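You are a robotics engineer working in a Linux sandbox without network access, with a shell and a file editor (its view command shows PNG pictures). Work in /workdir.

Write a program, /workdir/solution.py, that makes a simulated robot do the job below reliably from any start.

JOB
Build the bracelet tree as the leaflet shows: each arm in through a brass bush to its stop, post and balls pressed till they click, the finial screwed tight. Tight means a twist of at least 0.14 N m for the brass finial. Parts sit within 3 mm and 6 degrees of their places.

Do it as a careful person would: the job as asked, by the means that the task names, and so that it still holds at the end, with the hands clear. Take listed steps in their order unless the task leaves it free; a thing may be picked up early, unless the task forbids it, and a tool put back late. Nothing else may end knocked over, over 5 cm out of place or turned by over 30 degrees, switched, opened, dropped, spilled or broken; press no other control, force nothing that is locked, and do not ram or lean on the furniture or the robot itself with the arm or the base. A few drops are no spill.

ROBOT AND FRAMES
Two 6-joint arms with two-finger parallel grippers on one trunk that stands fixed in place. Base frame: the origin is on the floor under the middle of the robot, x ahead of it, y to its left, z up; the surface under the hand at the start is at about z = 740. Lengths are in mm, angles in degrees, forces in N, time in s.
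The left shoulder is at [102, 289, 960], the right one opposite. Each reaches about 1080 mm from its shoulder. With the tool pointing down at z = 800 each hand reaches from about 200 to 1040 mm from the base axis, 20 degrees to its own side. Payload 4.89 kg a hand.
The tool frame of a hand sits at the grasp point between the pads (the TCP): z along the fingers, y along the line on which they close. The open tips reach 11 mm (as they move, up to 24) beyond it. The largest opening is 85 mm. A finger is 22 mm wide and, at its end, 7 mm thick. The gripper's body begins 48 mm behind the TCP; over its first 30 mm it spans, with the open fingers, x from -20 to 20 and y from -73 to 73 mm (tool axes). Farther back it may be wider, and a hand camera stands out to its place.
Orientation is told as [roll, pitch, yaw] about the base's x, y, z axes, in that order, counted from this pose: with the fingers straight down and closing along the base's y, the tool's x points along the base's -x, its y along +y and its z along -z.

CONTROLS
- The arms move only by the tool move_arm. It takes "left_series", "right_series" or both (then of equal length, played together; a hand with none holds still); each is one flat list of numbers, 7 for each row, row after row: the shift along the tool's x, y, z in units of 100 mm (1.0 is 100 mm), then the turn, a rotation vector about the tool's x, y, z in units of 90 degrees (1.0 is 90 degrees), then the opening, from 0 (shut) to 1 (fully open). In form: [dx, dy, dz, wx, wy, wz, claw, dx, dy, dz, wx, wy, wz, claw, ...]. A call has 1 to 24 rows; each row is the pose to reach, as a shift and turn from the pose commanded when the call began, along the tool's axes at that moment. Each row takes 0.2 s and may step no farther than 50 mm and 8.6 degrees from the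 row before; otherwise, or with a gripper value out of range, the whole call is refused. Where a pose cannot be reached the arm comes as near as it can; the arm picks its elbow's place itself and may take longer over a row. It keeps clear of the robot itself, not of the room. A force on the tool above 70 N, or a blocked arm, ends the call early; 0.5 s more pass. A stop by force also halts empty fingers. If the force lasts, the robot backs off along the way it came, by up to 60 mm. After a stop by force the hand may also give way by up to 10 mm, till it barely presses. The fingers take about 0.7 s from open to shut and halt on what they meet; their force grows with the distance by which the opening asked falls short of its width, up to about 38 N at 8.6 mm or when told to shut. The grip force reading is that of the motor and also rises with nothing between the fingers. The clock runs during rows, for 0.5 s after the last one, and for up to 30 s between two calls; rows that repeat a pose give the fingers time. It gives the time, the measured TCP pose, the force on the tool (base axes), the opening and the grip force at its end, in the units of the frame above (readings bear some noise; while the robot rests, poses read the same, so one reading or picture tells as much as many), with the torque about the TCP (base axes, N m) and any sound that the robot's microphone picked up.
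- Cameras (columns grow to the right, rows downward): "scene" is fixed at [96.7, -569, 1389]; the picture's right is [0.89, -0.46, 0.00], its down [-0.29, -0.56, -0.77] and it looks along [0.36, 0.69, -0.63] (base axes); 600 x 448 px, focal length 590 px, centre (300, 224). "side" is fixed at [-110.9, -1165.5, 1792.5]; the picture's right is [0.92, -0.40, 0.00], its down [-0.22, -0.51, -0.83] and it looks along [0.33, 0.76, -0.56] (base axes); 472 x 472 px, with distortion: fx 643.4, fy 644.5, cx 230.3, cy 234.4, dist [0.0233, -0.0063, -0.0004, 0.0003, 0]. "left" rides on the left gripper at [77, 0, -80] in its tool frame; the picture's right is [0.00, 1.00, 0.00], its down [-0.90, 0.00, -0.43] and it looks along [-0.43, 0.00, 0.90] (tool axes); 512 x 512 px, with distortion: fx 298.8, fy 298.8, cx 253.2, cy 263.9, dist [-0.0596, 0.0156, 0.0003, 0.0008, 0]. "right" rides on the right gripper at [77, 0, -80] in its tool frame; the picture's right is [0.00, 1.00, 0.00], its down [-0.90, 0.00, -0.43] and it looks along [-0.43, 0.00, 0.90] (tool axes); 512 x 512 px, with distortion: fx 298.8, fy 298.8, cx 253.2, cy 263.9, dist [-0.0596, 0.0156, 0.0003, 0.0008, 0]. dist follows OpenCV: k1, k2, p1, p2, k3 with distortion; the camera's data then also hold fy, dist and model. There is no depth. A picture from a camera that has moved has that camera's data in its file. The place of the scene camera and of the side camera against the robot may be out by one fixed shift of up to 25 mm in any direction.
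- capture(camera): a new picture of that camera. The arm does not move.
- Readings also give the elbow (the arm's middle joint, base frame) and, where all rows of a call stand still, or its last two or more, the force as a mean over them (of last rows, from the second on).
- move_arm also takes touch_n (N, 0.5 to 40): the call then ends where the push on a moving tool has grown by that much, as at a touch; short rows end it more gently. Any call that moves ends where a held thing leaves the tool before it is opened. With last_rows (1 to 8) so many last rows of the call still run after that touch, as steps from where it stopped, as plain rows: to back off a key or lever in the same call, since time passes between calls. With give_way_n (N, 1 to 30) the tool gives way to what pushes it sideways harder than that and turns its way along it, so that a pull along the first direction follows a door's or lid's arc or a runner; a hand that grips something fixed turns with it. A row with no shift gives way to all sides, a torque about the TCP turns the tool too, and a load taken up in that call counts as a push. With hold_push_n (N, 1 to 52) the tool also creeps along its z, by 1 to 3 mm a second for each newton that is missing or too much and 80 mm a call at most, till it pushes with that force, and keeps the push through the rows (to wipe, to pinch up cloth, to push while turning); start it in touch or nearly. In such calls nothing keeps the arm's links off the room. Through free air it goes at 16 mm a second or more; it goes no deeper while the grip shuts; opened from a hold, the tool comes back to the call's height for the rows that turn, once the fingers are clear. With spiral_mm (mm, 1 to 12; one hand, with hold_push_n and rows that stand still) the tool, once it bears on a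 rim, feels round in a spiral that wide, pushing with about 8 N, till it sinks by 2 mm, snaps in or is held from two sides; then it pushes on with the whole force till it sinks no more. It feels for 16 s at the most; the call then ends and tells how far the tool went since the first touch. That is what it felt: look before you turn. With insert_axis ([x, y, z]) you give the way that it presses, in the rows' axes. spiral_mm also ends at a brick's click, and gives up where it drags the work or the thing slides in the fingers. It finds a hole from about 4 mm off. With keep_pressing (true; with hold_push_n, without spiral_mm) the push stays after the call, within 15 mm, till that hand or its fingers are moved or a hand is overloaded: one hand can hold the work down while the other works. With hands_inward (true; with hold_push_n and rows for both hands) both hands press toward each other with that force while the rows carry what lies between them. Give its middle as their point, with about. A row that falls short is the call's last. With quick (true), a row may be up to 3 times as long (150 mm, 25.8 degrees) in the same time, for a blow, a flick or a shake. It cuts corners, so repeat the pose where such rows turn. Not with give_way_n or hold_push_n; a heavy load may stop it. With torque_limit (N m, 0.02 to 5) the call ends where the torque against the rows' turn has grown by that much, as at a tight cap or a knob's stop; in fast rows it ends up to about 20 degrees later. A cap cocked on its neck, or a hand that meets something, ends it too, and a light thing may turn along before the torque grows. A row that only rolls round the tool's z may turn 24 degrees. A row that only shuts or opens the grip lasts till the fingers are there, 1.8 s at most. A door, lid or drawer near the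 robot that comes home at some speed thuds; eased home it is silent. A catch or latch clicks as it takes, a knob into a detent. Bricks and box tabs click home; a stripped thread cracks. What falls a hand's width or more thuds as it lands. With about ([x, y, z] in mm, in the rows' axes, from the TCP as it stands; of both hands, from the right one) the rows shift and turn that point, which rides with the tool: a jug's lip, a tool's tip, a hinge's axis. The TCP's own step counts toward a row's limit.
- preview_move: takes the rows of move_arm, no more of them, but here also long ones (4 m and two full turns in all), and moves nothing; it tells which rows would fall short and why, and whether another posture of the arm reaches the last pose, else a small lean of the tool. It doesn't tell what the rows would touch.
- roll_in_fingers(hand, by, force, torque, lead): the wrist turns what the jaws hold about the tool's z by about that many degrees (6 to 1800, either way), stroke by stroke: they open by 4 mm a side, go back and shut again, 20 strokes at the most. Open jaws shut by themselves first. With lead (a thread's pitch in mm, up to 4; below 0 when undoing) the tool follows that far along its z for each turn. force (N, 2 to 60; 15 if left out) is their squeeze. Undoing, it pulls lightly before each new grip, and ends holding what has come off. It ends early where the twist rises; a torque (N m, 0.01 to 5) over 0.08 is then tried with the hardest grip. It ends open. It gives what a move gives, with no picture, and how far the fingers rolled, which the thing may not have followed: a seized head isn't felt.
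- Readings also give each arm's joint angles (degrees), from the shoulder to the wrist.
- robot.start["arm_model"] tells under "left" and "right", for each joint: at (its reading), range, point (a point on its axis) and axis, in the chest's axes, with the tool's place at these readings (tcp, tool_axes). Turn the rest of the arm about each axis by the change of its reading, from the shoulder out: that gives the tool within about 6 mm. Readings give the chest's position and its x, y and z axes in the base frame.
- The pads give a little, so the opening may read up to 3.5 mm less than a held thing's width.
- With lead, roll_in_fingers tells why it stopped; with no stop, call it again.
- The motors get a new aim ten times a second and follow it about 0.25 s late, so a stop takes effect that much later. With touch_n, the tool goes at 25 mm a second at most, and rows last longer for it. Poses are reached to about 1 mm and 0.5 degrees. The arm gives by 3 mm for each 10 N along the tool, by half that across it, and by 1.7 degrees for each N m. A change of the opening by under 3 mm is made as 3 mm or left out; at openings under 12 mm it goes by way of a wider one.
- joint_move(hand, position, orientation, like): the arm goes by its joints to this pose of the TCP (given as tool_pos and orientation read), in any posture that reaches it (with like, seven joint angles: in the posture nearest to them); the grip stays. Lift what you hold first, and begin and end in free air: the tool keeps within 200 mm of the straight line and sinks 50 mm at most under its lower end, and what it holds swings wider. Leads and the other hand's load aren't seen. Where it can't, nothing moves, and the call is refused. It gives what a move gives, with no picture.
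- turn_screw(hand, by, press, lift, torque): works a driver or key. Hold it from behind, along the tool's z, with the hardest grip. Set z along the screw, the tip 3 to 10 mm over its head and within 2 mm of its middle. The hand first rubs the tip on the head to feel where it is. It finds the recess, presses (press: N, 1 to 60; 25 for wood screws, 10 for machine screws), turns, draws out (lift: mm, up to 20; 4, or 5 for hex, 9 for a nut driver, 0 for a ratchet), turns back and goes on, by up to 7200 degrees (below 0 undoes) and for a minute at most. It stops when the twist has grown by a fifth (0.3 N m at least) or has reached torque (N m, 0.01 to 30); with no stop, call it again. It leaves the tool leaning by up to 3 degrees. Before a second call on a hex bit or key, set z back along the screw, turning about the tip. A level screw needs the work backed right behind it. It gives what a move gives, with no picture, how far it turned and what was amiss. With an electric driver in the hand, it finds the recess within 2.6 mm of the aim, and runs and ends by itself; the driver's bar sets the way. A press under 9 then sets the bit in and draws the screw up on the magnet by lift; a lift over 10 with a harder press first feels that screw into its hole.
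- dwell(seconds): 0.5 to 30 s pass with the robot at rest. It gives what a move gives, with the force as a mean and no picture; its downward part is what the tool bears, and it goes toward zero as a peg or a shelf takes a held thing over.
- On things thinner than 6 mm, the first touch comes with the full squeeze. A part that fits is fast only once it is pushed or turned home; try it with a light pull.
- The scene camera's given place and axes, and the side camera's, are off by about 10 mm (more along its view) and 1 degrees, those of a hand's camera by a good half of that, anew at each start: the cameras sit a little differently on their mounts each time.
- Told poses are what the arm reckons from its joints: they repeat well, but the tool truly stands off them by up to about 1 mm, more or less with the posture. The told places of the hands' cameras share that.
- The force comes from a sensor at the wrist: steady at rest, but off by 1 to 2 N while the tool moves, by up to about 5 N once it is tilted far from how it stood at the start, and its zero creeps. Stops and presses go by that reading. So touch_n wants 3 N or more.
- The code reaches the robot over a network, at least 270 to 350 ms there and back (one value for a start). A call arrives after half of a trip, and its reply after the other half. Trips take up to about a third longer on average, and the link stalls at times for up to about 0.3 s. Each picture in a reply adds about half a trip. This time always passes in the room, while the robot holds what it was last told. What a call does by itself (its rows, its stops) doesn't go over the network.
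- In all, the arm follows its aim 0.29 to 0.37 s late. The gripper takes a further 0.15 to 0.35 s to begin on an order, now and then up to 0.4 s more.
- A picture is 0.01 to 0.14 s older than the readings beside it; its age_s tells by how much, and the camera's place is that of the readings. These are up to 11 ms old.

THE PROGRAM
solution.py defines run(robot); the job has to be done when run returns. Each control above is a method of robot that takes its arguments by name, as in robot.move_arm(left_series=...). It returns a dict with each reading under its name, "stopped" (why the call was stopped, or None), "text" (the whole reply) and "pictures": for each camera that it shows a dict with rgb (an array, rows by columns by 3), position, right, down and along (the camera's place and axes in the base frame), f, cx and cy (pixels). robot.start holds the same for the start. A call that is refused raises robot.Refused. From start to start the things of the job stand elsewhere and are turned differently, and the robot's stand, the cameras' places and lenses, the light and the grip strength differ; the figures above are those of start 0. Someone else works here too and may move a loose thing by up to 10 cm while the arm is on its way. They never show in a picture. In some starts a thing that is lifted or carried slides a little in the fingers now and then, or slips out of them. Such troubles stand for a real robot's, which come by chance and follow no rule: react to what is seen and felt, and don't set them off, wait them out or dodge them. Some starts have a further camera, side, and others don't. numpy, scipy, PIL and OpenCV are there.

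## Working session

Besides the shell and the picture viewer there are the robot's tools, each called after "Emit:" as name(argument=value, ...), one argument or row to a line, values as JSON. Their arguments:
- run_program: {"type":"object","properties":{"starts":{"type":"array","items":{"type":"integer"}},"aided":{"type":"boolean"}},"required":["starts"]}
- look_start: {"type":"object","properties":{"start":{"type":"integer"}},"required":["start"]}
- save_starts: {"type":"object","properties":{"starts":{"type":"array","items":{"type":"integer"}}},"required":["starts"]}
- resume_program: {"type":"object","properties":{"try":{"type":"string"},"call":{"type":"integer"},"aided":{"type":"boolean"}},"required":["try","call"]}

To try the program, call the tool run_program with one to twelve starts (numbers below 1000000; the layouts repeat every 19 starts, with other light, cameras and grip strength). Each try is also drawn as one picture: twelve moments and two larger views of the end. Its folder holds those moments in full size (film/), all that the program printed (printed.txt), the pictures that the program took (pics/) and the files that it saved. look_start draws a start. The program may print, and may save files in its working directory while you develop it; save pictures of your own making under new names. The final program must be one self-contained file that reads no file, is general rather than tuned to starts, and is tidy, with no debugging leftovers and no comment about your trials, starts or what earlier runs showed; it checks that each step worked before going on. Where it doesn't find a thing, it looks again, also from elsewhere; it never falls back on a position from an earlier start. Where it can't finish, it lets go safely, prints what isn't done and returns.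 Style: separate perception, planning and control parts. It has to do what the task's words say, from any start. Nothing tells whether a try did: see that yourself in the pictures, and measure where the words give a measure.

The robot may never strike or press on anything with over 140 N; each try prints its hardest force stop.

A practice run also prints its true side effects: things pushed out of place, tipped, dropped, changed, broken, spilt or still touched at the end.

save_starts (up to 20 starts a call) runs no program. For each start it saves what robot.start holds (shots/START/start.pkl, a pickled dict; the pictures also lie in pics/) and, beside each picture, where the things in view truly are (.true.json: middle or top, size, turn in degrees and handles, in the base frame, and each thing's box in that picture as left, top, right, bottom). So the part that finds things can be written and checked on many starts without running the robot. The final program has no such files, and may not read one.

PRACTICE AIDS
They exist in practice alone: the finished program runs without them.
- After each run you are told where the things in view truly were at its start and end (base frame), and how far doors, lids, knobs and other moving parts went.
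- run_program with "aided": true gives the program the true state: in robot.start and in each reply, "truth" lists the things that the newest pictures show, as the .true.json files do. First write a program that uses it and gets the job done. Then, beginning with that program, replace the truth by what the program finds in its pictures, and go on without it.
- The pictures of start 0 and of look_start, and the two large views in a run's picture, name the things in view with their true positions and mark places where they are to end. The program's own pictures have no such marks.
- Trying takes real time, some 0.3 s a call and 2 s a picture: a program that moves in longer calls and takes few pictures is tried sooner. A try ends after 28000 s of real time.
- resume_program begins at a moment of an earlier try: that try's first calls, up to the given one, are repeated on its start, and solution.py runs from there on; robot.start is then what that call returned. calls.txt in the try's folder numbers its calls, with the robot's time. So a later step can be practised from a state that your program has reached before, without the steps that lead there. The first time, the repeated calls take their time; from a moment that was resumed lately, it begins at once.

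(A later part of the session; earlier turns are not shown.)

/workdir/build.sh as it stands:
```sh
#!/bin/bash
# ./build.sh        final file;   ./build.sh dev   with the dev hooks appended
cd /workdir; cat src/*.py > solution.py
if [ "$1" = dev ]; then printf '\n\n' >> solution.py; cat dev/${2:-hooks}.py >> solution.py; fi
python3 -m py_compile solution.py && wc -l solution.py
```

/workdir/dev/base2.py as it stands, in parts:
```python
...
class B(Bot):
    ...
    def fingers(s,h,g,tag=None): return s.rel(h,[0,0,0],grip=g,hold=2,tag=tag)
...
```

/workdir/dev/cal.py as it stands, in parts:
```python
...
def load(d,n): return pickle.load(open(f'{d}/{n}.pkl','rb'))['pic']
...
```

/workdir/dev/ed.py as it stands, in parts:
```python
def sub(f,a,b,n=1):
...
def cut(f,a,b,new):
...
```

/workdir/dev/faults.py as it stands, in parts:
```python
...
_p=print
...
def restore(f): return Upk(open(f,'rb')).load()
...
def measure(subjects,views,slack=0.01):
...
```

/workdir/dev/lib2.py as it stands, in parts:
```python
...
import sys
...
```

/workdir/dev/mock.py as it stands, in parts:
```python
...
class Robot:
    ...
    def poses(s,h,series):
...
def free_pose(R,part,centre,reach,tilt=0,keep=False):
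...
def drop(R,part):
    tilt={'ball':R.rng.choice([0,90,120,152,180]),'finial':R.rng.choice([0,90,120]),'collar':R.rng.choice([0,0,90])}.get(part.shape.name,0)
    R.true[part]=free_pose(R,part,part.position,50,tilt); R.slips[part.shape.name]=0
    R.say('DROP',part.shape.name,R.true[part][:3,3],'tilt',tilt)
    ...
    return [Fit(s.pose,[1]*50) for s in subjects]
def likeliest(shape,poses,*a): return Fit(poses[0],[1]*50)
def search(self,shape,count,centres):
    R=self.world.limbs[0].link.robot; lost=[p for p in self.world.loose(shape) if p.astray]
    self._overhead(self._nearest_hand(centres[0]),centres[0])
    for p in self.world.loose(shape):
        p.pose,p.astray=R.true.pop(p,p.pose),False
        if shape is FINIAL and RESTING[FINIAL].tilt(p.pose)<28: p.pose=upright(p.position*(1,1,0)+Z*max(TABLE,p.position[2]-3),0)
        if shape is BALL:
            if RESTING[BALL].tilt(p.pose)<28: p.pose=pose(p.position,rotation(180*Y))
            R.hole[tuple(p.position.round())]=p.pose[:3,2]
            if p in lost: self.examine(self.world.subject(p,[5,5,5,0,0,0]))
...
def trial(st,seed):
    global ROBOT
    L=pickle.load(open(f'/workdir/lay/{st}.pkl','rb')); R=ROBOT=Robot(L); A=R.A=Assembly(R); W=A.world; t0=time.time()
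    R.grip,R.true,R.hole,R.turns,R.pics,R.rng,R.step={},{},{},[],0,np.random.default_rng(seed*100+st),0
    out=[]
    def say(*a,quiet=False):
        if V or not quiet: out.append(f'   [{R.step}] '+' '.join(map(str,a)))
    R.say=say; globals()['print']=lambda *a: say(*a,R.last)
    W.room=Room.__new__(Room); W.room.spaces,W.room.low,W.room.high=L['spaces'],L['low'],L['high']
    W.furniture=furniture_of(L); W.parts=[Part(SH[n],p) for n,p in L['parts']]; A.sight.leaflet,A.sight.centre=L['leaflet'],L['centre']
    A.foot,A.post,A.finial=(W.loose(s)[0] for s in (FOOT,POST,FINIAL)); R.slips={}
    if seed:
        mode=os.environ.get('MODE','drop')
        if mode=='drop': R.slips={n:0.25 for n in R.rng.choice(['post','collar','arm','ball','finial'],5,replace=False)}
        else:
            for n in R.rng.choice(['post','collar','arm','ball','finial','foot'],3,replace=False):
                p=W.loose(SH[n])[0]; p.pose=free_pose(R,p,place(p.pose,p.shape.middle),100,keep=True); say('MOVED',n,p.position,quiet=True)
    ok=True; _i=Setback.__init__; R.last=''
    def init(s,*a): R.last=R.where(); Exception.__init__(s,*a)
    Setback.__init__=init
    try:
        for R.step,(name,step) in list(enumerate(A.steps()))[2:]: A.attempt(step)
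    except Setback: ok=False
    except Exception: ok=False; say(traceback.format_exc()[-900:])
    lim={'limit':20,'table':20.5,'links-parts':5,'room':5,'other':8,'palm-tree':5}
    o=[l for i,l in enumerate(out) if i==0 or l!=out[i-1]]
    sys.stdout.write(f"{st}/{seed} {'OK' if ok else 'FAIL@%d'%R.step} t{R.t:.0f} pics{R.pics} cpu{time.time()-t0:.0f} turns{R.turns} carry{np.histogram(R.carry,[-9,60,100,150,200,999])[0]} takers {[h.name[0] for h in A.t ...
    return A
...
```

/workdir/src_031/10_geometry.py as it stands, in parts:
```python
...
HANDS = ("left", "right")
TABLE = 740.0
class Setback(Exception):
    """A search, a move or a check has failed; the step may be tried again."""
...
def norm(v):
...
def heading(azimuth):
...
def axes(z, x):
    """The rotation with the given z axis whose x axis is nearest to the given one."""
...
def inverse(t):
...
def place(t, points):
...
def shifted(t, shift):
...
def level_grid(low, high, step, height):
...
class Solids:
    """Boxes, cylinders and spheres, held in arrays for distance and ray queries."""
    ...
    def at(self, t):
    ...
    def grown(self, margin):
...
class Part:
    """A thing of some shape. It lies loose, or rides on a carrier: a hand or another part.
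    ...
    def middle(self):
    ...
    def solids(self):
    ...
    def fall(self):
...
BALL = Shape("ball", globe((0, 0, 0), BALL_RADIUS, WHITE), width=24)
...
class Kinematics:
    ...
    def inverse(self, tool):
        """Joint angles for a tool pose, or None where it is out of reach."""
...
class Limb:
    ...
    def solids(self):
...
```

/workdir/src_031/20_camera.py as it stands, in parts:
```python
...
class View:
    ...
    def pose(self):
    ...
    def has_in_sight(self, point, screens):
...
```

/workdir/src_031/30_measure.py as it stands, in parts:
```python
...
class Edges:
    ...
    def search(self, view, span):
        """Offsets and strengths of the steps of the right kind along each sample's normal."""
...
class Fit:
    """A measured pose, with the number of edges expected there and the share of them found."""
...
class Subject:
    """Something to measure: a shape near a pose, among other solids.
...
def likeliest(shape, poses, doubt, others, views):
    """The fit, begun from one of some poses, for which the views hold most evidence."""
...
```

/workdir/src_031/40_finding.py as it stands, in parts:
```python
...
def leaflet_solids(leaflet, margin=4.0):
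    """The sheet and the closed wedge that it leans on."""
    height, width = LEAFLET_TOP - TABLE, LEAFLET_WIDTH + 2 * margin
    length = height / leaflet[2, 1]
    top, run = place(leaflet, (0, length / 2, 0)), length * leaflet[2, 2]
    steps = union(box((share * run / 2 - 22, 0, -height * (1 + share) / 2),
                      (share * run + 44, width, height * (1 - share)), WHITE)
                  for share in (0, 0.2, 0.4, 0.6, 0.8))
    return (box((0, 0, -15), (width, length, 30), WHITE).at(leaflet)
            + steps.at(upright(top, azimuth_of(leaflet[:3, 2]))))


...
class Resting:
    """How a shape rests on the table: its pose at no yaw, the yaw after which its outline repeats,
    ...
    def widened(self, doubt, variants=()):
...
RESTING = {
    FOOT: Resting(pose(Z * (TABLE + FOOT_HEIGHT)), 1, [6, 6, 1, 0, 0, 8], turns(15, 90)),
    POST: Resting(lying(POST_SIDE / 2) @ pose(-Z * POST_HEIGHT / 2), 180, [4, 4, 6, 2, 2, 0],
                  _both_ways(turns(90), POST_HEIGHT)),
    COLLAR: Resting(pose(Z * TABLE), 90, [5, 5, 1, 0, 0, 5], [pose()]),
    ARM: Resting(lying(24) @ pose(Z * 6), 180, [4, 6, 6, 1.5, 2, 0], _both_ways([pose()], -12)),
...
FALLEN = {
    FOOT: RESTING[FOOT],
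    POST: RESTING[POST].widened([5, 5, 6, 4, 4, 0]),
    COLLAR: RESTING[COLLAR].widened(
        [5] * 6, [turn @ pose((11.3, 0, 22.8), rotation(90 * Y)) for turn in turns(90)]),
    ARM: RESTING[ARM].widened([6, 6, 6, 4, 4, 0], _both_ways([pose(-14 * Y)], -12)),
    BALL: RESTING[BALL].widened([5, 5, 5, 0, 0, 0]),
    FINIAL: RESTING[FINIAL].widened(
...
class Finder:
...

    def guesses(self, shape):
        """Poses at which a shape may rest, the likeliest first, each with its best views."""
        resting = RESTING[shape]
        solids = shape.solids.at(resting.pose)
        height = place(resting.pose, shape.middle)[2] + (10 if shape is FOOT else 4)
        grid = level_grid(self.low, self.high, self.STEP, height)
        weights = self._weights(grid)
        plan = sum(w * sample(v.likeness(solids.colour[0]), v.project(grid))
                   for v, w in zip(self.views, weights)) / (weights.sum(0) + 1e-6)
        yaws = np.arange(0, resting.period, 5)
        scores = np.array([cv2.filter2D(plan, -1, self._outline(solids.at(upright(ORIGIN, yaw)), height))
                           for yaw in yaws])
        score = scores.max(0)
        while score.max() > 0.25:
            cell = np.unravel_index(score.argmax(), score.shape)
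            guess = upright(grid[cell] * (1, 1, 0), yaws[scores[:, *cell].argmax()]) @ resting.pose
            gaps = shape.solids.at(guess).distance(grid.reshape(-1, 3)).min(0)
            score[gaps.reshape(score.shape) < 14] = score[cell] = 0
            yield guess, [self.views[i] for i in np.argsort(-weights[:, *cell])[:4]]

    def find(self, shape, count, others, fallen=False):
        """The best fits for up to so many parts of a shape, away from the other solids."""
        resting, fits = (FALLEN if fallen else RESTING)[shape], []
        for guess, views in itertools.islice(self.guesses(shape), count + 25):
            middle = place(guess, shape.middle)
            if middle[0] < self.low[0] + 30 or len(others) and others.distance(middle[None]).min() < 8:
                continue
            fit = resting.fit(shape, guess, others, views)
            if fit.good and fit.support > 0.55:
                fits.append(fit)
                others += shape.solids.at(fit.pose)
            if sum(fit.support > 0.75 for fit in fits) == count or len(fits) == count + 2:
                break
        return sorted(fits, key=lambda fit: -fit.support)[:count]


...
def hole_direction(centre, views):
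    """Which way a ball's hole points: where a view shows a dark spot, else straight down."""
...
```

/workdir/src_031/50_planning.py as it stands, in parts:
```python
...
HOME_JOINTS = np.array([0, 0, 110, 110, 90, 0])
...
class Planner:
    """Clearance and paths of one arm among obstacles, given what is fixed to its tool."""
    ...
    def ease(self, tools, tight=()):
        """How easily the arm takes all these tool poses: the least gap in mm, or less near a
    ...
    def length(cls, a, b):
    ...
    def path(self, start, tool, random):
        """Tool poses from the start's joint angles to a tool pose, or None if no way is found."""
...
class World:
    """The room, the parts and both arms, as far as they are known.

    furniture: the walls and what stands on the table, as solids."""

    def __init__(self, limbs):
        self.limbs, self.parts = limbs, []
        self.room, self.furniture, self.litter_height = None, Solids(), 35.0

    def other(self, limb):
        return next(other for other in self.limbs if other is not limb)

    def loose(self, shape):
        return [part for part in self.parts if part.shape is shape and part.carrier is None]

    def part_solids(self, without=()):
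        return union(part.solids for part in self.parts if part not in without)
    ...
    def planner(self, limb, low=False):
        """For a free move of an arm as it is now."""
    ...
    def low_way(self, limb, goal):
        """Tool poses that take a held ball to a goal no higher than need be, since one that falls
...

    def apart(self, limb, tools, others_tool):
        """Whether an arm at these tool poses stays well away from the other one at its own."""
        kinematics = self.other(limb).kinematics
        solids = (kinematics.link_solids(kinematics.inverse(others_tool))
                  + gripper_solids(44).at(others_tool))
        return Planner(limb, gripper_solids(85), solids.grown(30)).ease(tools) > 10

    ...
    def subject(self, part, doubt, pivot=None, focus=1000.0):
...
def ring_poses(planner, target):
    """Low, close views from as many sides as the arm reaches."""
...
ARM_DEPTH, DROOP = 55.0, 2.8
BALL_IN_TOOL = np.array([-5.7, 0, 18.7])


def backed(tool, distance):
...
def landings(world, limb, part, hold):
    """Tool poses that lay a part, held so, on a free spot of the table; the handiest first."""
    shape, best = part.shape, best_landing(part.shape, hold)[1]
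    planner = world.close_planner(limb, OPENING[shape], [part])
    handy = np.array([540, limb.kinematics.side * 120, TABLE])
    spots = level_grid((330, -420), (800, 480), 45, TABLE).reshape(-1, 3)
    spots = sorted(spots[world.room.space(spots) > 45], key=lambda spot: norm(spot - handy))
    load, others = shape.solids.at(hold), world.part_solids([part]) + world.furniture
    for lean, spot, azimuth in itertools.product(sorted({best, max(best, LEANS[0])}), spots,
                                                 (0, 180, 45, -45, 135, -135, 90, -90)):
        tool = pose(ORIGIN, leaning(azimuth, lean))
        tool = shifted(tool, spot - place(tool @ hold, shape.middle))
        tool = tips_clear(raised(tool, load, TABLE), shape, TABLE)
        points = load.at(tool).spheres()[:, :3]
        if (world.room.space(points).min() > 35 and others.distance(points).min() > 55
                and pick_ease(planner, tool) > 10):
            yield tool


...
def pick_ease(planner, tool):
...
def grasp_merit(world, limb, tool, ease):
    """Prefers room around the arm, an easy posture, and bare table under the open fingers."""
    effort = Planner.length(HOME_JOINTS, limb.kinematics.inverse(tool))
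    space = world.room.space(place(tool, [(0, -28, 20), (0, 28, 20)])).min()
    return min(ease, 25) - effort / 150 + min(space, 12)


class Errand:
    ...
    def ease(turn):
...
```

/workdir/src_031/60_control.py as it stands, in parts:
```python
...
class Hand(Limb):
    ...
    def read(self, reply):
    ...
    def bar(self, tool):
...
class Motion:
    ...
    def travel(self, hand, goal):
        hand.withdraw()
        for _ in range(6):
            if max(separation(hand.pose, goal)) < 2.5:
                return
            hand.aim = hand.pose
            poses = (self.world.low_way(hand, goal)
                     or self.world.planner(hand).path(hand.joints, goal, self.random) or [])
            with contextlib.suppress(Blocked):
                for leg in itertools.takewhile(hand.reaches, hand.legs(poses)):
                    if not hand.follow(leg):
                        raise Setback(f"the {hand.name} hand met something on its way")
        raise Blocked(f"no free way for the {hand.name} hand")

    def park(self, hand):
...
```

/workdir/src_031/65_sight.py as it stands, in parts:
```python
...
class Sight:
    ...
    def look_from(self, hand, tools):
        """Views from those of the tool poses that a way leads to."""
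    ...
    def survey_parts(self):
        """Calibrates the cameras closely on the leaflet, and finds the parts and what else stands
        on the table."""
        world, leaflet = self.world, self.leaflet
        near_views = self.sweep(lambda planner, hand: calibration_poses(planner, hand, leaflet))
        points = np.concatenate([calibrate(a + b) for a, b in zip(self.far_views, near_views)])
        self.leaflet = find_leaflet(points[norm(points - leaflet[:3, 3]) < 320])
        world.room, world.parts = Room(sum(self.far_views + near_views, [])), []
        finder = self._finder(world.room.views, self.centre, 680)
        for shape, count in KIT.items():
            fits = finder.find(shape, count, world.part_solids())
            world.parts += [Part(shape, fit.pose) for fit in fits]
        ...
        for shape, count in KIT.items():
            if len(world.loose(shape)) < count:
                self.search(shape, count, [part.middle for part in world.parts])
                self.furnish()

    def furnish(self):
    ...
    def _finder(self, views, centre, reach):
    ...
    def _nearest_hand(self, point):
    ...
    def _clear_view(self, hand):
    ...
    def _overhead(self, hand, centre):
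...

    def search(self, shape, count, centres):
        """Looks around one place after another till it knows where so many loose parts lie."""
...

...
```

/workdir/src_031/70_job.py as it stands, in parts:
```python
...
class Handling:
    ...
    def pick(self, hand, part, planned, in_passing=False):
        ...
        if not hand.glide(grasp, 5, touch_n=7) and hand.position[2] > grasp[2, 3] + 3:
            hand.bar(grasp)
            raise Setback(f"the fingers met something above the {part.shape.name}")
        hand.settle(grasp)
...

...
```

```bash
cd /workdir; cat dev/ed.py; cat > /tmp/e.py <<'E'
exec(open('/workdir/dev/ed.py').read())
cut('65_sight','    def search(self, shape, count, centres):','    def loose(self, shape):','''    def search(self, shape, centres):
        """Looks around one place after another till no loose part of a shape is astray."""
        world, visited, mistaken = self.world, [], Solids()
        unseen = world.loose(shape)
        for centre in centres:
            if not any(part.astray for part in unseen):
                return
            if any(norm((centre - other)[:2]) < 150 for other in visited):
                continue
            visited.append(centre)
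            centre = centre + self.random.uniform(-25, 25, 3) * (1, 1, 0)
            views = self._overhead(self._nearest_hand(centre), centre)
            finder = self._finder(views, centre, 260 + norm(shape.solids.half).max())
            for _ in range(3):
                others = world.part_solids(unseen) + leaflet_solids(self.leaflet)
                wanted = len(unseen) * any(part.astray for part in unseen)
                for fit in finder.find(shape, wanted, others + mistaken, True):
                    if not self._recognise(Part(shape, fit.pose), unseen):
                        mistaken += shape.solids.at(fit.pose)
        if any(part.astray for part in unseen):
            raise Setback(f"a {shape.name} isn't found")

    def _recognise(self, sighting, unseen):
        """Takes a sighting for one of the parts not seen yet: the one known to lie there, else one
        that is astray, else the nearest. False if it is none of them."""
        def rank(part):
            distance = norm(part.middle - sighting.middle)
            return part.astray or distance > 8, not part.astray, distance

        others = self.world.part_solids(unseen) + leaflet_solids(self.leaflet)
        known = min(unseen, key=rank)
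        if sighting.shape is BALL and not rank(known)[0]:
            sighting.pose = known.pose
        elif sighting.shape is BALL and not self.examine(sighting, others):
            return False
        if (others + self.world.furniture).distance(sighting.middle[None]).min() < 0:
            return False
        part = min(unseen, key=rank)
        part.pose, part.astray = sighting.pose, False
        unseen.remove(part)
        return True

    def examine(self, ball, others):
        """Looks at a ball from all sides for its centre and its hole. False if it is no ball."""
        hand = self._nearest_hand(ball.position)
        self.motion.park(self.world.other(hand))
        self._clear_view(hand)
        views = self.look_from(hand, ring_poses(self.world.planner(hand), ball.position))
        guesses = [shifted(ball.pose, shift) for shift in itertools.product((-9, 0, 9), repeat=3)]
        guess = likeliest(BALL, guesses, FALLEN[BALL].doubt, others, views).pose
        fit, = measure([Subject(BALL, guess, FALLEN[BALL].doubt, others)], views, 1.0)
        if not fit.good or fit.support < 0.58:
            return False
        centre = fit.pose[:3, 3]
        views = [view for view in views if view.has_in_sight(centre, others.grown(6))]
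        ball.pose = pose(centre, axes(hole_direction(centre, views), heading(3)))
        return True

    def find_again(self, part):
        """Looks for a loose part that isn't where it was, from there outward."""
        room = self.world.room
        places = level_grid(room.low + 130, room.high, 230, TABLE).reshape(-1, 3)
        places = sorted(places, key=lambda point: norm(point - part.middle))[:12]
        self.search(part.shape, [part.middle, *places])

''')
sub('65_sight','''            if len(world.loose(shape)) < count:
                self.search(shape, count, [part.middle for part in world.parts])
                self.furnish()
''','''            missing = [Part(shape, pose(self.centre)) for _ in range(count - len(world.loose(shape)))]
            for part in missing:
                part.fall()
            if missing:
                world.parts += missing
                self.search(shape, [part.middle for part in world.parts])
                self.furnish()
''')
sub('40_finding','''    BALL: RESTING[BALL].widened([5, 5, 5, 0, 0, 0]),''','''    BALL: Resting(shifted(RESTING[BALL].pose, -4 * Z), 1, [5, 5, 5, 0, 0, 0], [pose()]),''')
sub('40_finding','''    def guesses(self, shape):
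        """Poses at which a shape may rest, the likeliest first, each with its best views."""
        resting = RESTING[shape]
''','''    def guesses(self, shape, resting):
        """Poses at which a shape may rest, the likeliest first, each with its best views."""
''')
sub('40_finding','''itertools.islice(self.guesses(shape), count + 25):''','''itertools.islice(self.guesses(shape, resting), count and count + 25):''')
sub('40_finding','The sheet and the closed wedge that it leans on.','The sheet and its stand, with the hollow between them filled.')
sub('50_planning','''    furniture: the walls and what stands on the table, as solids."""

    def __init__(self, limbs):
        self.limbs, self.parts = limbs, []
''','''    furniture: the walls and what stands on the table, as solids.
    bumps: where the finger tips were when they met something unforeseen."""

    def __init__(self, limbs):
        self.limbs, self.parts, self.bumps = limbs, [], []
''')
sub('50_planning','''    """Prefers room around the arm, an easy posture, and bare table under the open fingers."""
    effort = Planner.length(HOME_JOINTS, limb.kinematics.inverse(tool))
    space = world.room.space(place(tool, [(0, -28, 20), (0, 28, 20)])).min()
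    return min(ease, 25) - effort / 150 + min(space, 12)
''','''    """Prefers room around the arm, an easy posture, and bare table under the open fingers."""
    effort, tips = Planner.length(HOME_JOINTS, limb.kinematics.inverse(tool)), place(tool, OPEN_TIPS)
    bumped = sum(max(30 - norm((tips - bump)[:, :2]).min(), 0) for bump in world.bumps)
    return min(ease, 25) - effort / 150 + min(world.room.space(tips).min(), 12) - bumped
''')
sub('50_planning','''BALL_IN_TOOL = np.array([-5.7, 0, 18.7])
''','''BALL_IN_TOOL = np.array([-5.7, 0, 18.7])
OPEN_TIPS = np.array([(0, -28, 20), (0, 28, 20)])
''')
sub('70_job','''            hand.bar(grasp)
''','''            self.world.bumps += list(place(hand.pose, OPEN_TIPS))
''')
sub('50_planning','''    def apart(self, limb, tools, others_tool):''','''    def way(self, limb, goal, random):
        """Tool poses that lead to a goal; none if no way is found. A ball takes the lowest way."""
        if limb.load and limb.load.shape is BALL:
            ways = ([self.low_way(limb, goal)] if self.low_way(limb, goal) else
                    [self.planner(limb).path(limb.joints, goal, random) for _ in range(8)])
            return min(filter(None, ways), key=lambda way: np.array(way)[:, 2, 3].max(), default=[])
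        return self.planner(limb).path(limb.joints, goal, random) or []

    def apart(self, limb, tools, others_tool):''')
sub('60_control','''            poses = (self.world.low_way(hand, goal)
                     or self.world.planner(hand).path(hand.joints, goal, self.random) or [])
''','''            poses = self.world.way(hand, goal, self.random)
''')
E
python3 /tmp/e.py && ./build.sh; grep -n "guesses\|\.search(\|examine" src/*.py dev/*.py | grep -v "e.search\|edges.search"
```

```text
def sub(f,a,b,n=1):
    f=[g for g in __import__('glob').glob('/workdir/src/*.py')+__import__('glob').glob('/workdir/dev/*.py') if f in g.split('/')[-1]][0]
    s=open(f).read(); assert a in s,(f,a); open(f,'w').write(s.replace(a,b) if n==0 else s.replace(a,b,n))
def cut(f,a,b,new):
    f=[g for g in __import__('glob').glob('/workdir/src/*.py')+__import__('glob').glob('/workdir/dev/*.py') if f in g.split('/')[-1]][0]
    s=open(f).read(); i=s.index(a); j=s.index(b,i+1) if b else len(s); open(f,'w').write(s[:i]+new+s[j:])
2934 solution.py
src/40_finding.py:191:    def guesses(self, shape, resting):
src/40_finding.py:213:        for guess, views in itertools.islice(self.guesses(shape, resting), count and count + 25):
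src/65_sight.py:83:                self.search(shape, [part.middle for part in world.parts])
src/65_sight.py:146:        elif sighting.shape is BALL and not self.examine(sighting, others):
src/65_sight.py:155:    def examine(self, ball, others):
src/65_sight.py:161:        guesses = [shifted(ball.pose, shift) for shift in itertools.product((-9, 0, 9), repeat=3)]
src/65_sight.py:162:        guess = likeliest(BALL, guesses, FALLEN[BALL].doubt, others, views).pose
src/65_sight.py:176:        self.search(part.shape, [part.middle, *places])
dev/mock.py:99:            if p in lost: self.examine(self.world.subject(p,[5,5,5,0,0,0]))
dev/mock.py:103:    ROBOT.say('examine: views',len(views),'facing %.2f'%f,'hole',d); return d
```

```bash
cd /workdir; cat > /tmp/e.py <<'E'
exec(open('/workdir/dev/ed.py').read())
cut('65_sight','        for centre in centres:\n            if not any(part.astray','    def _recognise','''        for centre in centres:
            if any(norm((centre - other)[:2]) < 150 for other in visited):
                continue
            visited.append(centre)
            centre = centre + self.random.uniform(-25, 25, 3) * (1, 1, 0)
            views = self._overhead(self._nearest_hand(centre), centre)
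            finder = self._finder(views, centre, 260 + norm(shape.solids.half).max())
            for _ in range(3):
                for fit in finder.find(shape, len(unseen), self._all_but(unseen) + mistaken, True):
                    if not self._recognise(Part(shape, fit.pose), unseen):
                        mistaken += shape.solids.at(fit.pose)
                if not any(part.astray for part in unseen):
                    return
        raise Setback(f"a {shape.name} isn't found")

    def _all_but(self, parts):
        return self.world.part_solids(parts) + leaflet_solids(self.leaflet)

''')
sub('65_sight','''        others = self.world.part_solids(unseen) + leaflet_solids(self.leaflet)
        known = min(unseen, key=rank)
''','''        others, known = self._all_but(unseen), min(unseen, key=rank)
''')
sub('40_finding','count and count + 25','count + 25')
sub('70_job','''            self.world.bumps +=''','''            hand.bar(grasp)
            self.world.bumps +=''')
cut('50_planning','        if limb.load and limb.load.shape is BALL:\n            ways','    def apart','''        count = 8 if limb.load and limb.load.shape is BALL else 1
        ways = (self.planner(limb).path(limb.joints, goal, random) for _ in range(count))
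        return self.low_way(limb, goal) or min(
            filter(None, ways), key=lambda way: np.array(way)[:, 2, 3].max(), default=[])

''')
sub('mock.py','def search(self,shape,count,centres):','def search(self,shape,centres):')
sub('mock.py','self.examine(self.world.subject(p,[5,5,5,0,0,0]))','self.examine(p,self._all_but([p]))')
sub('mock.py','def likeliest(shape,poses,*a): return Fit(poses[0],[1]*50)','def likeliest(shape,poses,*a): return Fit(poses[13 if len(poses)==27 else 0],[1]*50)')
sub('mock.py',"        if mode=='drop':","        if mode=='ball': R.slips={'ball':0.5}; R.left=4\n        elif mode=='drop':")
sub('mock.py',"R.true[part]=free_pose(R,part,part.position,50,tilt); R.slips[part.shape.name]=0","R.left=getattr(R,'left',1)-1; R.true[part]=free_pose(R,part,part.position,200 if os.environ.get('MODE')=='ball' else 50,tilt); R.slips[part.shape.name]=0.1*(R.left>0)")
E
python3 /tmp/e.py && ./build.sh; export OMP_NUM_THREADS=1; (MODE=ball timeout 560 python3 dev/mock.py "[0,1,2]" "[1]" > /tmp/m1.txt 2>&1 &  MODE=ball timeout 560 python3 dev/mock.py "[3,4,5]" "[1]" > /tmp/m2.txt 2>&1; wait); grep -v examine /tmp/m1.txt /tmp/m2.txt -h | grep -v "slipped out" | cut -c1-150
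```

```text
2933 solution.py
0/1 OK t2220 pics129 cpu74 turns[-15, -90, -12, 90] carry[162  81  29  21  12] takers ['l', 'r'] {}
   [10] DROP ball [ 380.6 -308.3  752. ] tilt 90
   [11] DROP ball [ 477.9 -110.2  752. ] tilt 180
   [12] laid ball by right [ 555.  -105.   754.3] tilt 10
   [13] laid ball by right [ 555.  -150.   754.7] tilt 120
   [13] laid ball by left [465.   30.  755.6] tilt 10
1/1 OK t2569 pics152 cpu71 turns[92, -90, 90] carry[304  49  24  25   8] takers ['l', 'r'] {}
   [9] DROP ball [434.2 128.7 752. ] tilt 90
   [9] DROP ball [517.5  88.9 752. ] tilt 90
   [10] DROP ball [437.7 316.3 752. ] tilt 0
   [12] DROP ball [590.9 272.5 752. ] tilt 180
   [12] laid ball by left [465.  120.  754.7] tilt 10
   [13] laid ball by left [465.  120.  754.7] tilt 120
   [13] laid ball by right [ 555.  -240.   755.6] tilt 10
2/1 OK t2177 pics130 cpu96 turns[-126, -90, 90] carry[230  33  18   6   6] takers ['l', 'r'] {}
   [8] laid arm by left [555.  236.7 751.1] tilt 0
   [9] DROP ball [ 286.2 -245.1  752. ] tilt 90
   [10] DROP ball [ 580.1 -246.6  752. ] tilt 120
   [12] laid ball by right [ 600. -150.  754.] tilt 0
   [13] laid ball by right [ 600. -150.  752.] tilt 120
   [13] laid ball by right [ 600.  -195.   755.6] tilt 10
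3/1 OK t2684 pics182 cpu100 turns[-21, -90, 90] carry[307 125  41   6   6] takers ['l', 'r'] {'room': (1, 3, 'take/pick')}
   [9] DROP ball [336.7 -45.5 752. ] tilt 90
   [11] DROP ball [ 438.5 -160.2  752. ] tilt 180
   [11] DROP ball [ 385.1 -389.1  752. ] tilt 120
   [11] DROP ball [ 491.8 -151.4  752. ] tilt 152
   [11] laid ball by right [ 555. -195.  752.] tilt 120
   [11] laid ball by right [ 555.  -105.   755.6] tilt 10
   [12] laid ball by right [ 555.  -195.   754.9] tilt 120
   [12] laid ball by right [ 555.  -105.   755.6] tilt 10
   [13] laid ball by right [ 510.  -375.   754.7] tilt 120
   [13] laid ball by right [ 555.  -105.   755.6] tilt 10
4/1 OK t1935 pics105 cpu66 turns[-124, -90, 90] carry[202  11   9   6   6] takers ['l', 'r'] {'links-parts': (2, 13, 'choose/put_down'), 'palm-tree': 
   [9] DROP ball [ 633.2 -452.5  752. ] tilt 180
   [13] laid ball by right [ 600. -150.  752.] tilt 120
   [13] laid ball by right [ 600.  -150.   755.6] tilt 10
5/1 OK t1868 pics97 cpu48 turns[-91, -90, 84] carry[187  11   9   6   6] takers ['l', 'r'] {}
   [7] laid arm by left [555.  281.7 751.5] tilt 0
   [8] laid arm by left [555.  281.7 751. ] tilt 0
   [9] DROP ball [238.6 -79.7 752. ] tilt 120
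   [13] laid ball by right [ 600.  -195.   755.2] tilt 20
```

```bash
cd /workdir; grep "^4/1" /tmp/m2.txt; cat > /tmp/t.py <<'E'
import os; os.environ['MODE']='ball'
__name__='x'
exec(open('/workdir/dev/mock.py').read())
_n=Robot.note
def note(s,k,v):
    if k in('links-parts','palm-tree') and v<8:
        sys.stdout.write(f"{k} {v:.1f} step {s.step} {[f.name for f in traceback.extract_stack()][-9:-3]} {[ (h,s.pose[h][:3,3]) for h in HANDS]} tree {s.A.post.position}\n")
    _n(s,k,v)
Robot.note=note
trial(4,1)
E
export OMP_NUM_THREADS=1; python3 /tmp/t.py | cut -c1-260 | head -12
```

```text
4/1 OK t1935 pics105 cpu66 turns[-124, -90, 90] carry[202  11   9   6   6] takers ['l', 'r'] {'links-parts': (2, 13, 'choose/put_down'), 'palm-tree': (2, 13, 'choose/put_down')}
links-parts 5.7 step 4 ['slide', 'glide', 'follow', '<genexpr>', 'move', 'call'] [('left', array([550. , 110.7, 854. ])), ('right', array([ 330., -560., 1170.]))] tree [540.1  -2.6 770. ]
palm-tree 5.7 step 4 ['slide', 'glide', 'follow', '<genexpr>', 'move', 'call'] [('left', array([550. , 110.7, 854. ])), ('right', array([ 330., -560., 1170.]))] tree [540.1  -2.6 770. ]
links-parts 5.7 step 4 ['let_go', 'set_opening', 'follow', '<genexpr>', 'move', 'call'] [('left', array([546.7,  72.8, 854. ])), ('right', array([ 330., -560., 1170.]))] tree [540.1  -2.6 770. ]
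palm-tree 5.7 step 4 ['let_go', 'set_opening', 'follow', '<genexpr>', 'move', 'call'] [('left', array([546.7,  72.8, 854. ])), ('right', array([ 330., -560., 1170.]))] tree [540.1  -2.6 770. ]
palm-tree 6.3 step 5 ['slide', 'glide', 'follow', '<genexpr>', 'move', 'call'] [('left', array([550. , 110.7, 934. ])), ('right', array([ 330., -560., 1170.]))] tree [540.1  -2.6 770. ]
palm-tree 6.3 step 5 ['let_go', 'set_opening', 'follow', '<genexpr>', 'move', 'call'] [('left', array([546.7,  72.8, 934. ])), ('right', array([ 330., -560., 1170.]))] tree [540.1  -2.6 770. ]
links-parts 5.7 step 7 ['slide', 'glide', 'follow', '<genexpr>', 'move', 'call'] [('left', array([550. , 110.7, 894. ])), ('right', array([ 330., -560., 1170.]))] tree [540.1  -2.6 770. ]
palm-tree 5.7 step 7 ['slide', 'glide', 'follow', '<genexpr>', 'move', 'call'] [('left', array([550. , 110.7, 894. ])), ('right', array([ 330., -560., 1170.]))] tree [540.1  -2.6 770. ]
links-parts 5.7 step 7 ['let_go', 'set_opening', 'follow', '<genexpr>', 'move', 'call'] [('left', array([546.7,  72.8, 894. ])), ('right', array([ 330., -560., 1170.]))] tree [540.1  -2.6 770. ]
palm-tree 5.7 step 7 ['let_go', 'set_opening', 'follow', '<genexpr>', 'move', 'call'] [('left', array([546.7,  72.8, 894. ])), ('right', array([ 330., -560., 1170.]))] tree [540.1  -2.6 770. ]
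links-parts 1.7 step 13 ['put_down', 'glide', 'follow', '<genexpr>', 'move', 'call'] [('left', array([ 330.,  480., 1170.])), ('right', array([ 606. , -144. ,  792.5]))] tree [540.1  -2.6 770. ]
palm-tree 1.7 step 13 ['put_down', 'glide', 'follow', '<genexpr>', 'move', 'call'] [('left', array([ 330.,  480., 1170.])), ('right', array([ 606. , -144. ,  792.5]))] tree [540.1  -2.6 770. ]
```

```bash
cd /workdir; cat > /tmp/t.py <<'E'
exec(open('/workdir/dev/lib2.py').read())
for run,pat in (('runs/031_start44','2740_084'),('runs/031_start55','1243_044'),('runs/031_start55','1889_062'),('runs/031_start55','1737_057'),('runs/031_start55','1575_052')):
    subjects,views,F,slack=restore(glob.glob(f'{run}/fit_{pat}*')[0]); s=subjects[0]; t0=time.time()
    guesses=[shifted(s.pose,d) for d in itertools.product((-9,0,9),repeat=3)]
    g=likeliest(BALL,guesses,FALLEN[BALL].doubt,s.others,views).pose
    fit,=measure([Subject(BALL,g,FALLEN[BALL].doubt,s.others)],views,1.0)
    _p(pat,s.pose[:3,3],'->',fit.pose[:3,3],round(fit.support,2),fit.count,round(time.time()-t0,1))
E
export OMP_NUM_THREADS=1; python3 /tmp/t.py
```

```text
2740_084 [ 675.69 -256.67  760.33] -> [ 683.68 -266.89  751.47] 0.97 222 1.0
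1243_044 [ 630.   -298.28  761.21] -> [ 641.41 -285.64  751.1 ] 0.89 185 0.9
1889_062 [ 632.72 -279.48  760.74] -> [ 641.72 -285.46  750.82] 0.91 148 0.8
1737_057 [ 634.07 -280.3   759.07] -> [ 641.8  -285.65  750.73] 0.92 148 0.8
1575_052 [570.75 128.88 761.59] -> [575.72 127.89 750.94] 0.96 56 0.7
```

```bash
cd /workdir; cat > /tmp/e.py <<'E'
exec(open('/workdir/dev/ed.py').read())
sub('50_planning','''                and pick_ease(planner, tool) > 10):''','''                and min(pick_ease(planner, tool), planner.ease([shifted(tool, Z * 12)])) > 10):''')
E
python3 /tmp/e.py; grep -h "roll_in" runs/030*/log.txt runs/031*/log.txt | sed "s/ q\[[^]]*\]//g" | cut -c1-330 | head -24
```

```text
[1093 2103s]     roll_in_fingers {'hand': 'right', 'force': 20, 'by': 1080, 'torque': 0.2, 'lead': 1.0} [ 478.2   46.4 1051.8] F[-0.4 -1.1  0.9] o41.9   
[1094 2169s]     roll_in_fingers {'hand': 'right', 'force': 20, 'by': 1080, 'torque': 0.2, 'lead': 1.0} [ 477.9   46.4 1049.7] F[ 0.2 -0.9  0.5] o40.9   
[1095 2204s]     roll_in_fingers {'hand': 'right', 'force': 20, 'by': 1080, 'torque': 0.2, 'lead': 1.0} [ 478.5   46.4 1048.8] F[-1.  -1.5  0.9] o40.9 the twist at the wrist rose to the torque asked for  
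[1066 1898s]     roll_in_fingers {'hand': 'right', 'force': 20, 'by': 1080, 'torque': 0.2, 'lead': 1.0} [ 499.8  -54.  1052.8] F[ 0.4 -0.8 -1. ] o41.2   
[1067 1962s]     roll_in_fingers {'hand': 'right', 'force': 20, 'by': 1080, 'torque': 0.2, 'lead': 1.0} [ 499.4  -55.2 1050.8] F[ 0.6 -0.7 -0.5] o41.2   
[1068 1996s]     roll_in_fingers {'hand': 'right', 'force': 20, 'by': 1080, 'torque': 0.2, 'lead': 1.0} [ 499.8  -55.  1050.9] F[ 0.3 -0.2 -1. ] o41.2 the twist at the wrist rose to the torque asked for  
[1115 2089s]     roll_in_fingers {'hand': 'right', 'force': 20, 'by': 1080, 'torque': 0.2, 'lead': 1.0} [ 517.1   40.2 1054.5] F[ 0.2 -0.9  1.6] o42.2   
[1116 2153s]     roll_in_fingers {'hand': 'right', 'force': 20, 'by': 1080, 'torque': 0.2, 'lead': 1.0} [ 517.3   40.5 1052.6] F[ 0.1 -1.   1.2] o42.2   
[1117 2188s]     roll_in_fingers {'hand': 'right', 'force': 20, 'by': 1080, 'torque': 0.2, 'lead': 1.0} [ 517.6   40.6 1052.5] F[ 0.4 -1.   1.7] o42.2 the twist at the wrist rose to the torque asked for  
[1442 2613s]     roll_in_fingers {'hand': 'right', 'force': 20, 'by': 1080, 'torque': 0.2, 'lead': 1.0} [ 487.    44.5 1053.6] F[0.6 0.5 1.2] o42.0   
[1443 2676s]     roll_in_fingers {'hand': 'right', 'force': 20, 'by': 1080, 'torque': 0.2, 'lead': 1.0} [ 486.8   44.5 1051.3] F[ 0.6 -0.2  0.9] o42.8   
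[1444 2711s]     roll_in_fingers {'hand': 'right', 'force': 20, 'by': 1080, 'torque': 0.2, 'lead': 1.0} [ 486.4   44.4 1050.4] F[0.6 1.  1. ] o42.0 the twist at the wrist rose to the torque asked for  
[1482 2830s]     roll_in_fingers {'hand': 'right', 'force': 20, 'by': -360, 'lead': -1.0} [ 486.1   43.7 1053.5] F[-0.3 -0.4  0.8] o42.0   
[1487 2865s]     roll_in_fingers {'hand': 'right', 'force': 20, 'by': 1080, 'torque': 0.2, 'lead': 1.0} [ 485.6   43.5 1052.3] F[0.9 0.1 1. ] o40.8 the twist at the wrist rose to the torque asked for  
[1146 2113s]     roll_in_fingers {'hand': 'left', 'force': 20, 'by': 1080, 'torque': 0.2, 'lead': 1.0} [ 428.2  129.4 1055.5] F[-2.   0.  -0.3] o41.1   
[1147 2178s]     roll_in_fingers {'hand': 'left', 'force': 20, 'by': 1080, 'torque': 0.2, 'lead': 1.0} [ 428.2  129.8 1053.7] F[-1.3 -0.7 -0.2] o41.1   
[1148 2214s]     roll_in_fingers {'hand': 'left', 'force': 20, 'by': 1080, 'torque': 0.2, 'lead': 1.0} [ 428.3  130.2 1053.2] F[-2.3 -1.2  0.1] o40.8 the twist at the wrist rose to the torque asked for  
[1071 2019s]     roll_in_fingers {'hand': 'right', 'force': 20, 'by': 1080, 'torque': 0.2, 'lead': 1.0} [ 342.1   10.6 1053. ] F[-0.4  0.  -0.4] o41.1   
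[1072 2085s]     roll_in_fingers {'hand': 'right', 'force': 20, 'by': 1080, 'torque': 0.2, 'lead': 1.0} [ 342.1   10.3 1051.5] F[-0.4  0.  -0.5] o41.1   
[1073 2120s]     roll_in_fingers {'hand': 'right', 'force': 20, 'by': 1080, 'torque': 0.2, 'lead': 1.0} [ 342.    10.1 1051.6] F[-0.1 -0.1 -0.7] o41.1 the twist at the wrist rose to the torque asked for  
[1109 2240s]     roll_in_fingers {'hand': 'right', 'force': 20, 'by': -360, 'lead': -1.0} [ 341.7   10.3 1053.9] F[-0.3 -0.1 -0.1] o41.1   
[1114 2276s]     roll_in_fingers {'hand': 'right', 'force': 20, 'by': 1080, 'torque': 0.2, 'lead': 1.0} [ 341.8   10.3 1052.8] F[-0.3  0.2 -0.5] o40.8 the twist at the wrist rose to the torque asked for  
[1093 2074s]     roll_in_fingers {'hand': 'right', 'force': 20, 'by': 1080, 'torque': 0.2, 'lead': 1.0} [ 459.1   79.3 1053.9] F[ 0.7 -0.6  0.4] o41.2   
[1094 2138s]     roll_in_fingers {'hand': 'right', 'force': 20, 'by': 1080, 'torque': 0.2, 'lead': 1.0} [ 459.3   79.7 1052.1] F[ 0.5 -0.3 -0.2] o41.2   
```

```bash
cd /workdir; cat src/20_camera.py; ./build.sh; awk 'length>100{n++} length>104{m++} END{print n,m}' solution.py; cat > dev/unused.py <<'E'
import ast,re,collections
s=open('/workdir/solution.py').read(); t=ast.parse(s)
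names=collections.Counter()
for n in ast.walk(t):
    if isinstance(n,ast.Name) and isinstance(n.ctx,ast.Load): names[n.id]+=1
    if isinstance(n,ast.Attribute) and isinstance(n.ctx,ast.Load): names[n.attr]+=1
for n in ast.walk(t):
    if isinstance(n,(ast.FunctionDef,ast.ClassDef)) and not names[n.name] and not n.name.startswith('__'): print('unused def',n.name,n.lineno)
    if isinstance(n,ast.Name) and isinstance(n.ctx,ast.Store) and not names[n.id] and n.id!='_': print('unused name',n.id,n.lineno)
    if isinstance(n,ast.Attribute) and isinstance(n.ctx,ast.Store) and not names[n.attr]: print('unused attr',n.attr,n.lineno)
    if isinstance(n,(ast.Import,ast.ImportFrom)):
        for a in n.names:
            if not names[(a.asname or a.name)]: print('unused import',a.name)
    if isinstance(n,ast.FunctionDef):
        loads={m.id for m in ast.walk(n) if isinstance(m,ast.Name) and isinstance(m.ctx,ast.Load)}
        for m in ast.walk(n):
            if isinstance(m,ast.Name) and isinstance(m.ctx,ast.Store) and m.id not in loads and m.id!='_': print('unused local',n.name,m.id)
        for a in n.args.args:
            if a.arg not in loads and a.arg!='self': print('unused arg',n.name,a.arg)
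E
python3 dev/unused.py
```

```text
# ----------------------------------------------------------------------------------------------
# Perception: cameras and their calibration
# ----------------------------------------------------------------------------------------------

CAMERA_MOUNT = pose((77, 0, -80), np.column_stack([Y, (-0.9023, 0, -0.4312), (-0.4312, 0, 0.9023)]))
TABLE_COLOUR = np.array([119, 134.5, 126])


class Camera:
    """A hand's camera: its lens, how it truly sits on its mount, and the gains that undo its
    colour cast."""

    def __init__(self, picture):
        self.focal = np.array([picture["f"], picture.get("fy", picture["f"])])
        self.centre = np.array([picture["cx"], picture["cy"]])
        self.distortion = np.array(picture.get("dist", np.zeros(5)), float)
        self.size = np.array(picture["rgb"].shape[1::-1])
        self.correction = np.eye(4)
        self.gains = np.ones(3, np.float32)

    def pixels(self, local):
        """Pixels of points in the camera's frame; far off the picture for those not in view."""
        x, y = np.moveaxis(local[..., :2] / np.maximum(local[..., 2:], 1e-3), -1, 0)
        k1, k2, p1, p2, k3 = self.distortion
        r2 = x * x + y * y
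        gain = 1 + r2 * (k1 + r2 * (k2 + r2 * k3))
        bent = np.stack([x * gain + 2 * p1 * x * y + p2 * (r2 + 2 * x * x),
                         y * gain + 2 * p2 * x * y + p1 * (r2 + 2 * y * y)], -1)
        return np.where(r2[..., None] < 2.5, bent * self.focal + self.centre, -1e4)

    def directions(self, pixels):
        matrix = np.diag([*self.focal, 1.0])
        matrix[:2, 2] = self.centre
        flat = cv2.undistortPoints(np.array(pixels, float).reshape(-1, 1, 2), matrix,
                                   self.distortion).reshape(-1, 2)
        return unit(np.column_stack([flat, np.ones(len(flat))]))


def sample(image, pixels):
    """An image's values at rows and columns of pixels; zero outside it."""
    grid = pixels.astype(np.float32)
    return cv2.remap(image, grid[..., 0], grid[..., 1], cv2.INTER_LINEAR)


def tints(colours):
    """Redness, yellowness and brightness of colours, as logarithms."""
    r, g, b = np.moveaxis(np.log(colours + 8), -1, 0)
    return r - g, g - b, (r + g + b) / 3


class View:
    """A camera at a pose, with what it saw there and the robot's solids that were in its way."""

    def __init__(self, camera, told, robot, rgb=None):
        self.camera, self.told, self.robot, self.rgb = camera, told, robot, rgb
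        self.nudge = np.zeros(3)

    def image(self):
        gains = self.camera.gains
        return cv2.GaussianBlur(np.minimum(self.rgb * gains, 255 * gains.min()), (0, 0), 0.6)

    def glare(self):
        """For each pixel, from 0 to 1, how near it is to being burnt out."""
        return np.clip((self.rgb[..., :2].max(2).astype(np.float32) - 230) / 18, 0, 1)

    @property
    def pose(self):
        return shifted(self.told @ self.camera.correction, self.nudge)

    def project(self, points):
        return self.camera.pixels(place(inverse(self.pose), points))

    def shows(self, pixels, border):
        return np.all((pixels > border) & (pixels < self.camera.size - 1 - border), -1)

    def has_in_sight(self, point, screens):
        way = point - self.pose[:3, 3]
        return (self.robot + screens).first_hit(self.pose[:3, 3], unit(way)[None])[0][0] > norm(way)

    def likeness(self, colour):
        """For each pixel, from 0 to 1, how well it fits a colour."""
        red, yellow, bright = tints(self.image)
        tests = {RED: [(red - 0.18) / 0.12, (red - yellow + 0.1) / 0.1],
                 BRASS: [(yellow - 0.34) / 0.14, (yellow - red - 0.15) / 0.12],
                 WHITE: [(red + 0.06) / 0.04, (0.12 - red) / 0.04, (0.22 - yellow) / 0.05,
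                         (bright - 4.3) / 0.3],
                 GREEN: [(-0.04 - red) / 0.04, (red + 0.26) / 0.04, (yellow + 0.05) / 0.04,
                         (0.22 - yellow) / 0.04, (bright - 3.6) / 0.3]}[colour]
        floor = self.glare if colour == BRASS else 0
        return np.clip(np.min(tests, 0), floor, 1).astype(np.float32)

    def open_pixels(self, screens):
        """For each pixel, whether it looks past the robot and past other solids."""
        ticks = [np.arange(4, size, 8) for size in self.camera.size]
        rays = self.camera.directions(np.stack(np.meshgrid(*ticks), -1)) @ self.pose[:3, :3].T
        ranges = (self.robot + screens).first_hit(self.pose[:3, 3], rays, 1.5)[0]
        clear = (ranges > (self.pose[2, 3] - TABLE) / np.maximum(-rays[:, 2], 1e-3) - 10)
        clear = ndimage.binary_erosion(clear.reshape(len(ticks[1]), -1), border_value=1)
        return cv2.resize(clear.astype(np.float32), tuple(self.camera.size))


def balance_colours(views):
    """Sets a camera's colour gains from the table top: the commonest colour before the robot."""
    grid = level_grid((280, -450), (760, 500), 10, TABLE)
    colours = []
    for view in views:
        pixels = view.project(grid)
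        colours.append(sample(view.rgb, pixels)[sample(view.open_pixels(Solids()), pixels) > 0.99])
    colours = np.concatenate(colours).astype(np.float32)
    if len(colours) < 200:
        raise Setback("the table isn't seen")
    hues, common = np.column_stack(tints(colours)[:2]), np.ones(len(colours), bool)
    for width in (0.15, 0.08, 0.05):
        gaps = norm(hues - np.median(hues[common], 0))
        common = gaps <= max(width, gaps.min())
    brightness = colours[common].sum(1, keepdims=True) + 1
    table = np.median(colours[common] / brightness, 0) * np.median(brightness)
    views[0].camera.gains[:] = TABLE_COLOUR / np.maximum(table, 1)


def told_camera_pose(picture):
    return pose(picture["position"], axes(picture["along"], np.asarray(picture["right"], float)))


class Matches:
    """Features that pairs of one camera's views have in common."""

    def __init__(self, views):
        sift = cv2.SIFT_create(contrastThreshold=0.015, enable_precise_upscale=True)
        greys = [np.minimum((v.rgb * v.camera.gains).mean(2), 255).astype(np.uint8) for v in views]
        found = [sift.detectAndCompute(grey, None) for grey in greys]
        pairs, pixels = [], []
        for i, j in itertools.combinations(range(len(views)), 2):
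            (points_i, codes_i), (points_j, codes_j) = found[i], found[j]
            if min(len(points_i), len(points_j)) < 2:
                continue
            for best, second in cv2.BFMatcher().knnMatch(codes_i, codes_j, k=2):
                a, b = points_i[best.queryIdx], points_j[best.trainIdx]
                if best.distance < 0.8 * second.distance and a.size < 12 < math.dist(a.pt, b.pt):
                    pairs.append((i, j))
                    pixels += [a.pt, b.pt]
        self.told = np.array([v.told for v in views])
        self.pairs = np.array(pairs, int).reshape(-1, 2)
        self.rays = views[0].camera.directions(pixels).reshape(-1, 2, 3) if pixels else None

    def meet(self, correction):
        """Where the two rays of each match meet, by how many pixels they miss, and the sine of
        the angle between them."""
        frames = (self.told @ correction)[self.pairs]
        rays = np.einsum("nkij,nkj->nki", frames[..., :3, :3], self.rays)
        baseline = frames[:, 1, :3, 3] - frames[:, 0, :3, 3]
        sides = np.cross(baseline[:, None], rays)
        miss = 300 * (sides[:, 0] * rays[:, 1]).sum(1) / np.sqrt((sides ** 2).sum((1, 2)) + 1e-9)
        across = np.cross(rays[:, 0], rays[:, 1])
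        depth = (sides[:, 1] * across).sum(1) / ((across ** 2).sum(1) + 1e-9)
        return frames[:, 0, :3, 3] + depth[:, None] * rays[:, 0], miss, norm(across) * (depth > 60)


def calibrate(views):
    """Finds how a camera sits on its mount. Returns the points that its views agree on."""
    matches = Matches(views)
    if matches.rays is None:
        return np.zeros((0, 3))
    _, miss, sine = matches.meet(np.eye(4))
    usable = (np.abs(miss) < 15) & (sine > 0.08)

    def residuals(x):
        return matches.meet(pose(x[:3], rotation(x[3:])))[1][usable]

    x = np.zeros(6)
    if usable.sum() > 100:
        for scale in (4, 1, 0.4):
            x = least_squares(residuals, x, loss="cauchy", f_scale=scale).x
    views[0].camera.correction = pose(x[:3], rotation(x[3:]))
    points, miss, sine = matches.meet(views[0].camera.correction)
    return points[usable & (np.abs(miss) < 0.6) & (sine > 0.15)]

2933 solution.py
22 3
```

```bash
cd /workdir; awk 'length>100{print FILENAME":"FNR": "$0}' src/*.py
```

```text
src/10_geometry.py:330:                + union(globe(z * Z, 0.455 * (35.5 - z), BRASS) for z in (12, 17, 21.5, 25.5, 29, 32)),
src/30_measure.py:106:         exact = offsets[5:-5] + 0.25 * (after - before) / np.maximum(2 * here - before - after, 1e-6)
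src/30_measure.py:178:                 jacobian[:, 6 * i:6 * i + 6], jacobian[:, nudge] = edges.jacobian(pivot), -edges.gradient
src/30_measure.py:208:     return max((_fit_edges([Subject(shape, at, doubt, others)], views, 10, 0.01)[0] for at in poses),
src/40_finding.py:177:             weights.append(sample(clear, view.project(points)) * steep ** 8 * (400 / norm(way)) ** 2)
src/40_finding.py:200:         scores = np.array([cv2.filter2D(plan, -1, self._outline(solids.at(upright(ORIGIN, yaw)), height))
src/40_finding.py:215:             if middle[0] < self.low[0] + 30 or len(others) and others.distance(middle[None]).min() < 8:
src/50_planning.py:42:         self.behind = np.concatenate([np.ones(len(self.LINK_RADII), bool), self.spheres[:, 2] < -95])
src/50_planning.py:67:             gaps = np.minimum(gaps, (nearest.reshape(len(gaps), -1) - self.radii[self.behind]).min(1))
src/50_planning.py:286:     along = heading(azimuth) * math.cos(math.radians(elevation)) - Z * math.sin(math.radians(elevation))
src/50_planning.py:520:     effort, tips = Planner.length(HOME_JOINTS, limb.kinematics.inverse(tool)), place(tool, OPEN_TIPS)
src/50_planning.py:564:                     off = abs(inverse(hold)[2, 3] - LIFT_GRIPS[self.shape][0]) * (self.shape in LONG)
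src/50_planning.py:589:             if self.shape is BALL and not self.world.low_way(limb, shifted(tool, Z * CARRYING[BALL])):
src/60_control.py:54:         super().__init__(name, np.add(start["chest position"], start["arm_model"][name]["point"][0]))
src/60_control.py:93:             count = next((i for i, p in enumerate(poses[:24]) if separation(self.aim, p)[1] > 110), 24)
src/60_control.py:171:             raise Setback(f"the {self.name} hand shut on {self.opening:.0f} mm instead of {width:.0f}")
src/65_sight.py:78:             missing = [Part(shape, pose(self.centre)) for _ in range(count - len(world.loose(shape)))]
src/65_sight.py:187:         shape = Shape("tree", union(part.solids for part in tree).at(inverse(post.pose)), POST.marks)
src/65_sight.py:254:         return [target.pose @ inverse(fit.pose) @ other.pose if other.good else None for other in fits]
src/65_sight.py:261:         views += self.watch(watcher, [world.subject(target, STANDING, target_pivot, 30), subject], views)
src/70_job.py:363:             hand.way_out = [shifted(hand.aim, up * Z - back * way) for up, back in ((38, 8), (45, 50))]
src/70_job.py:493:         """Measures the arms against the post, and pushes home those that are short of their stop."""
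```

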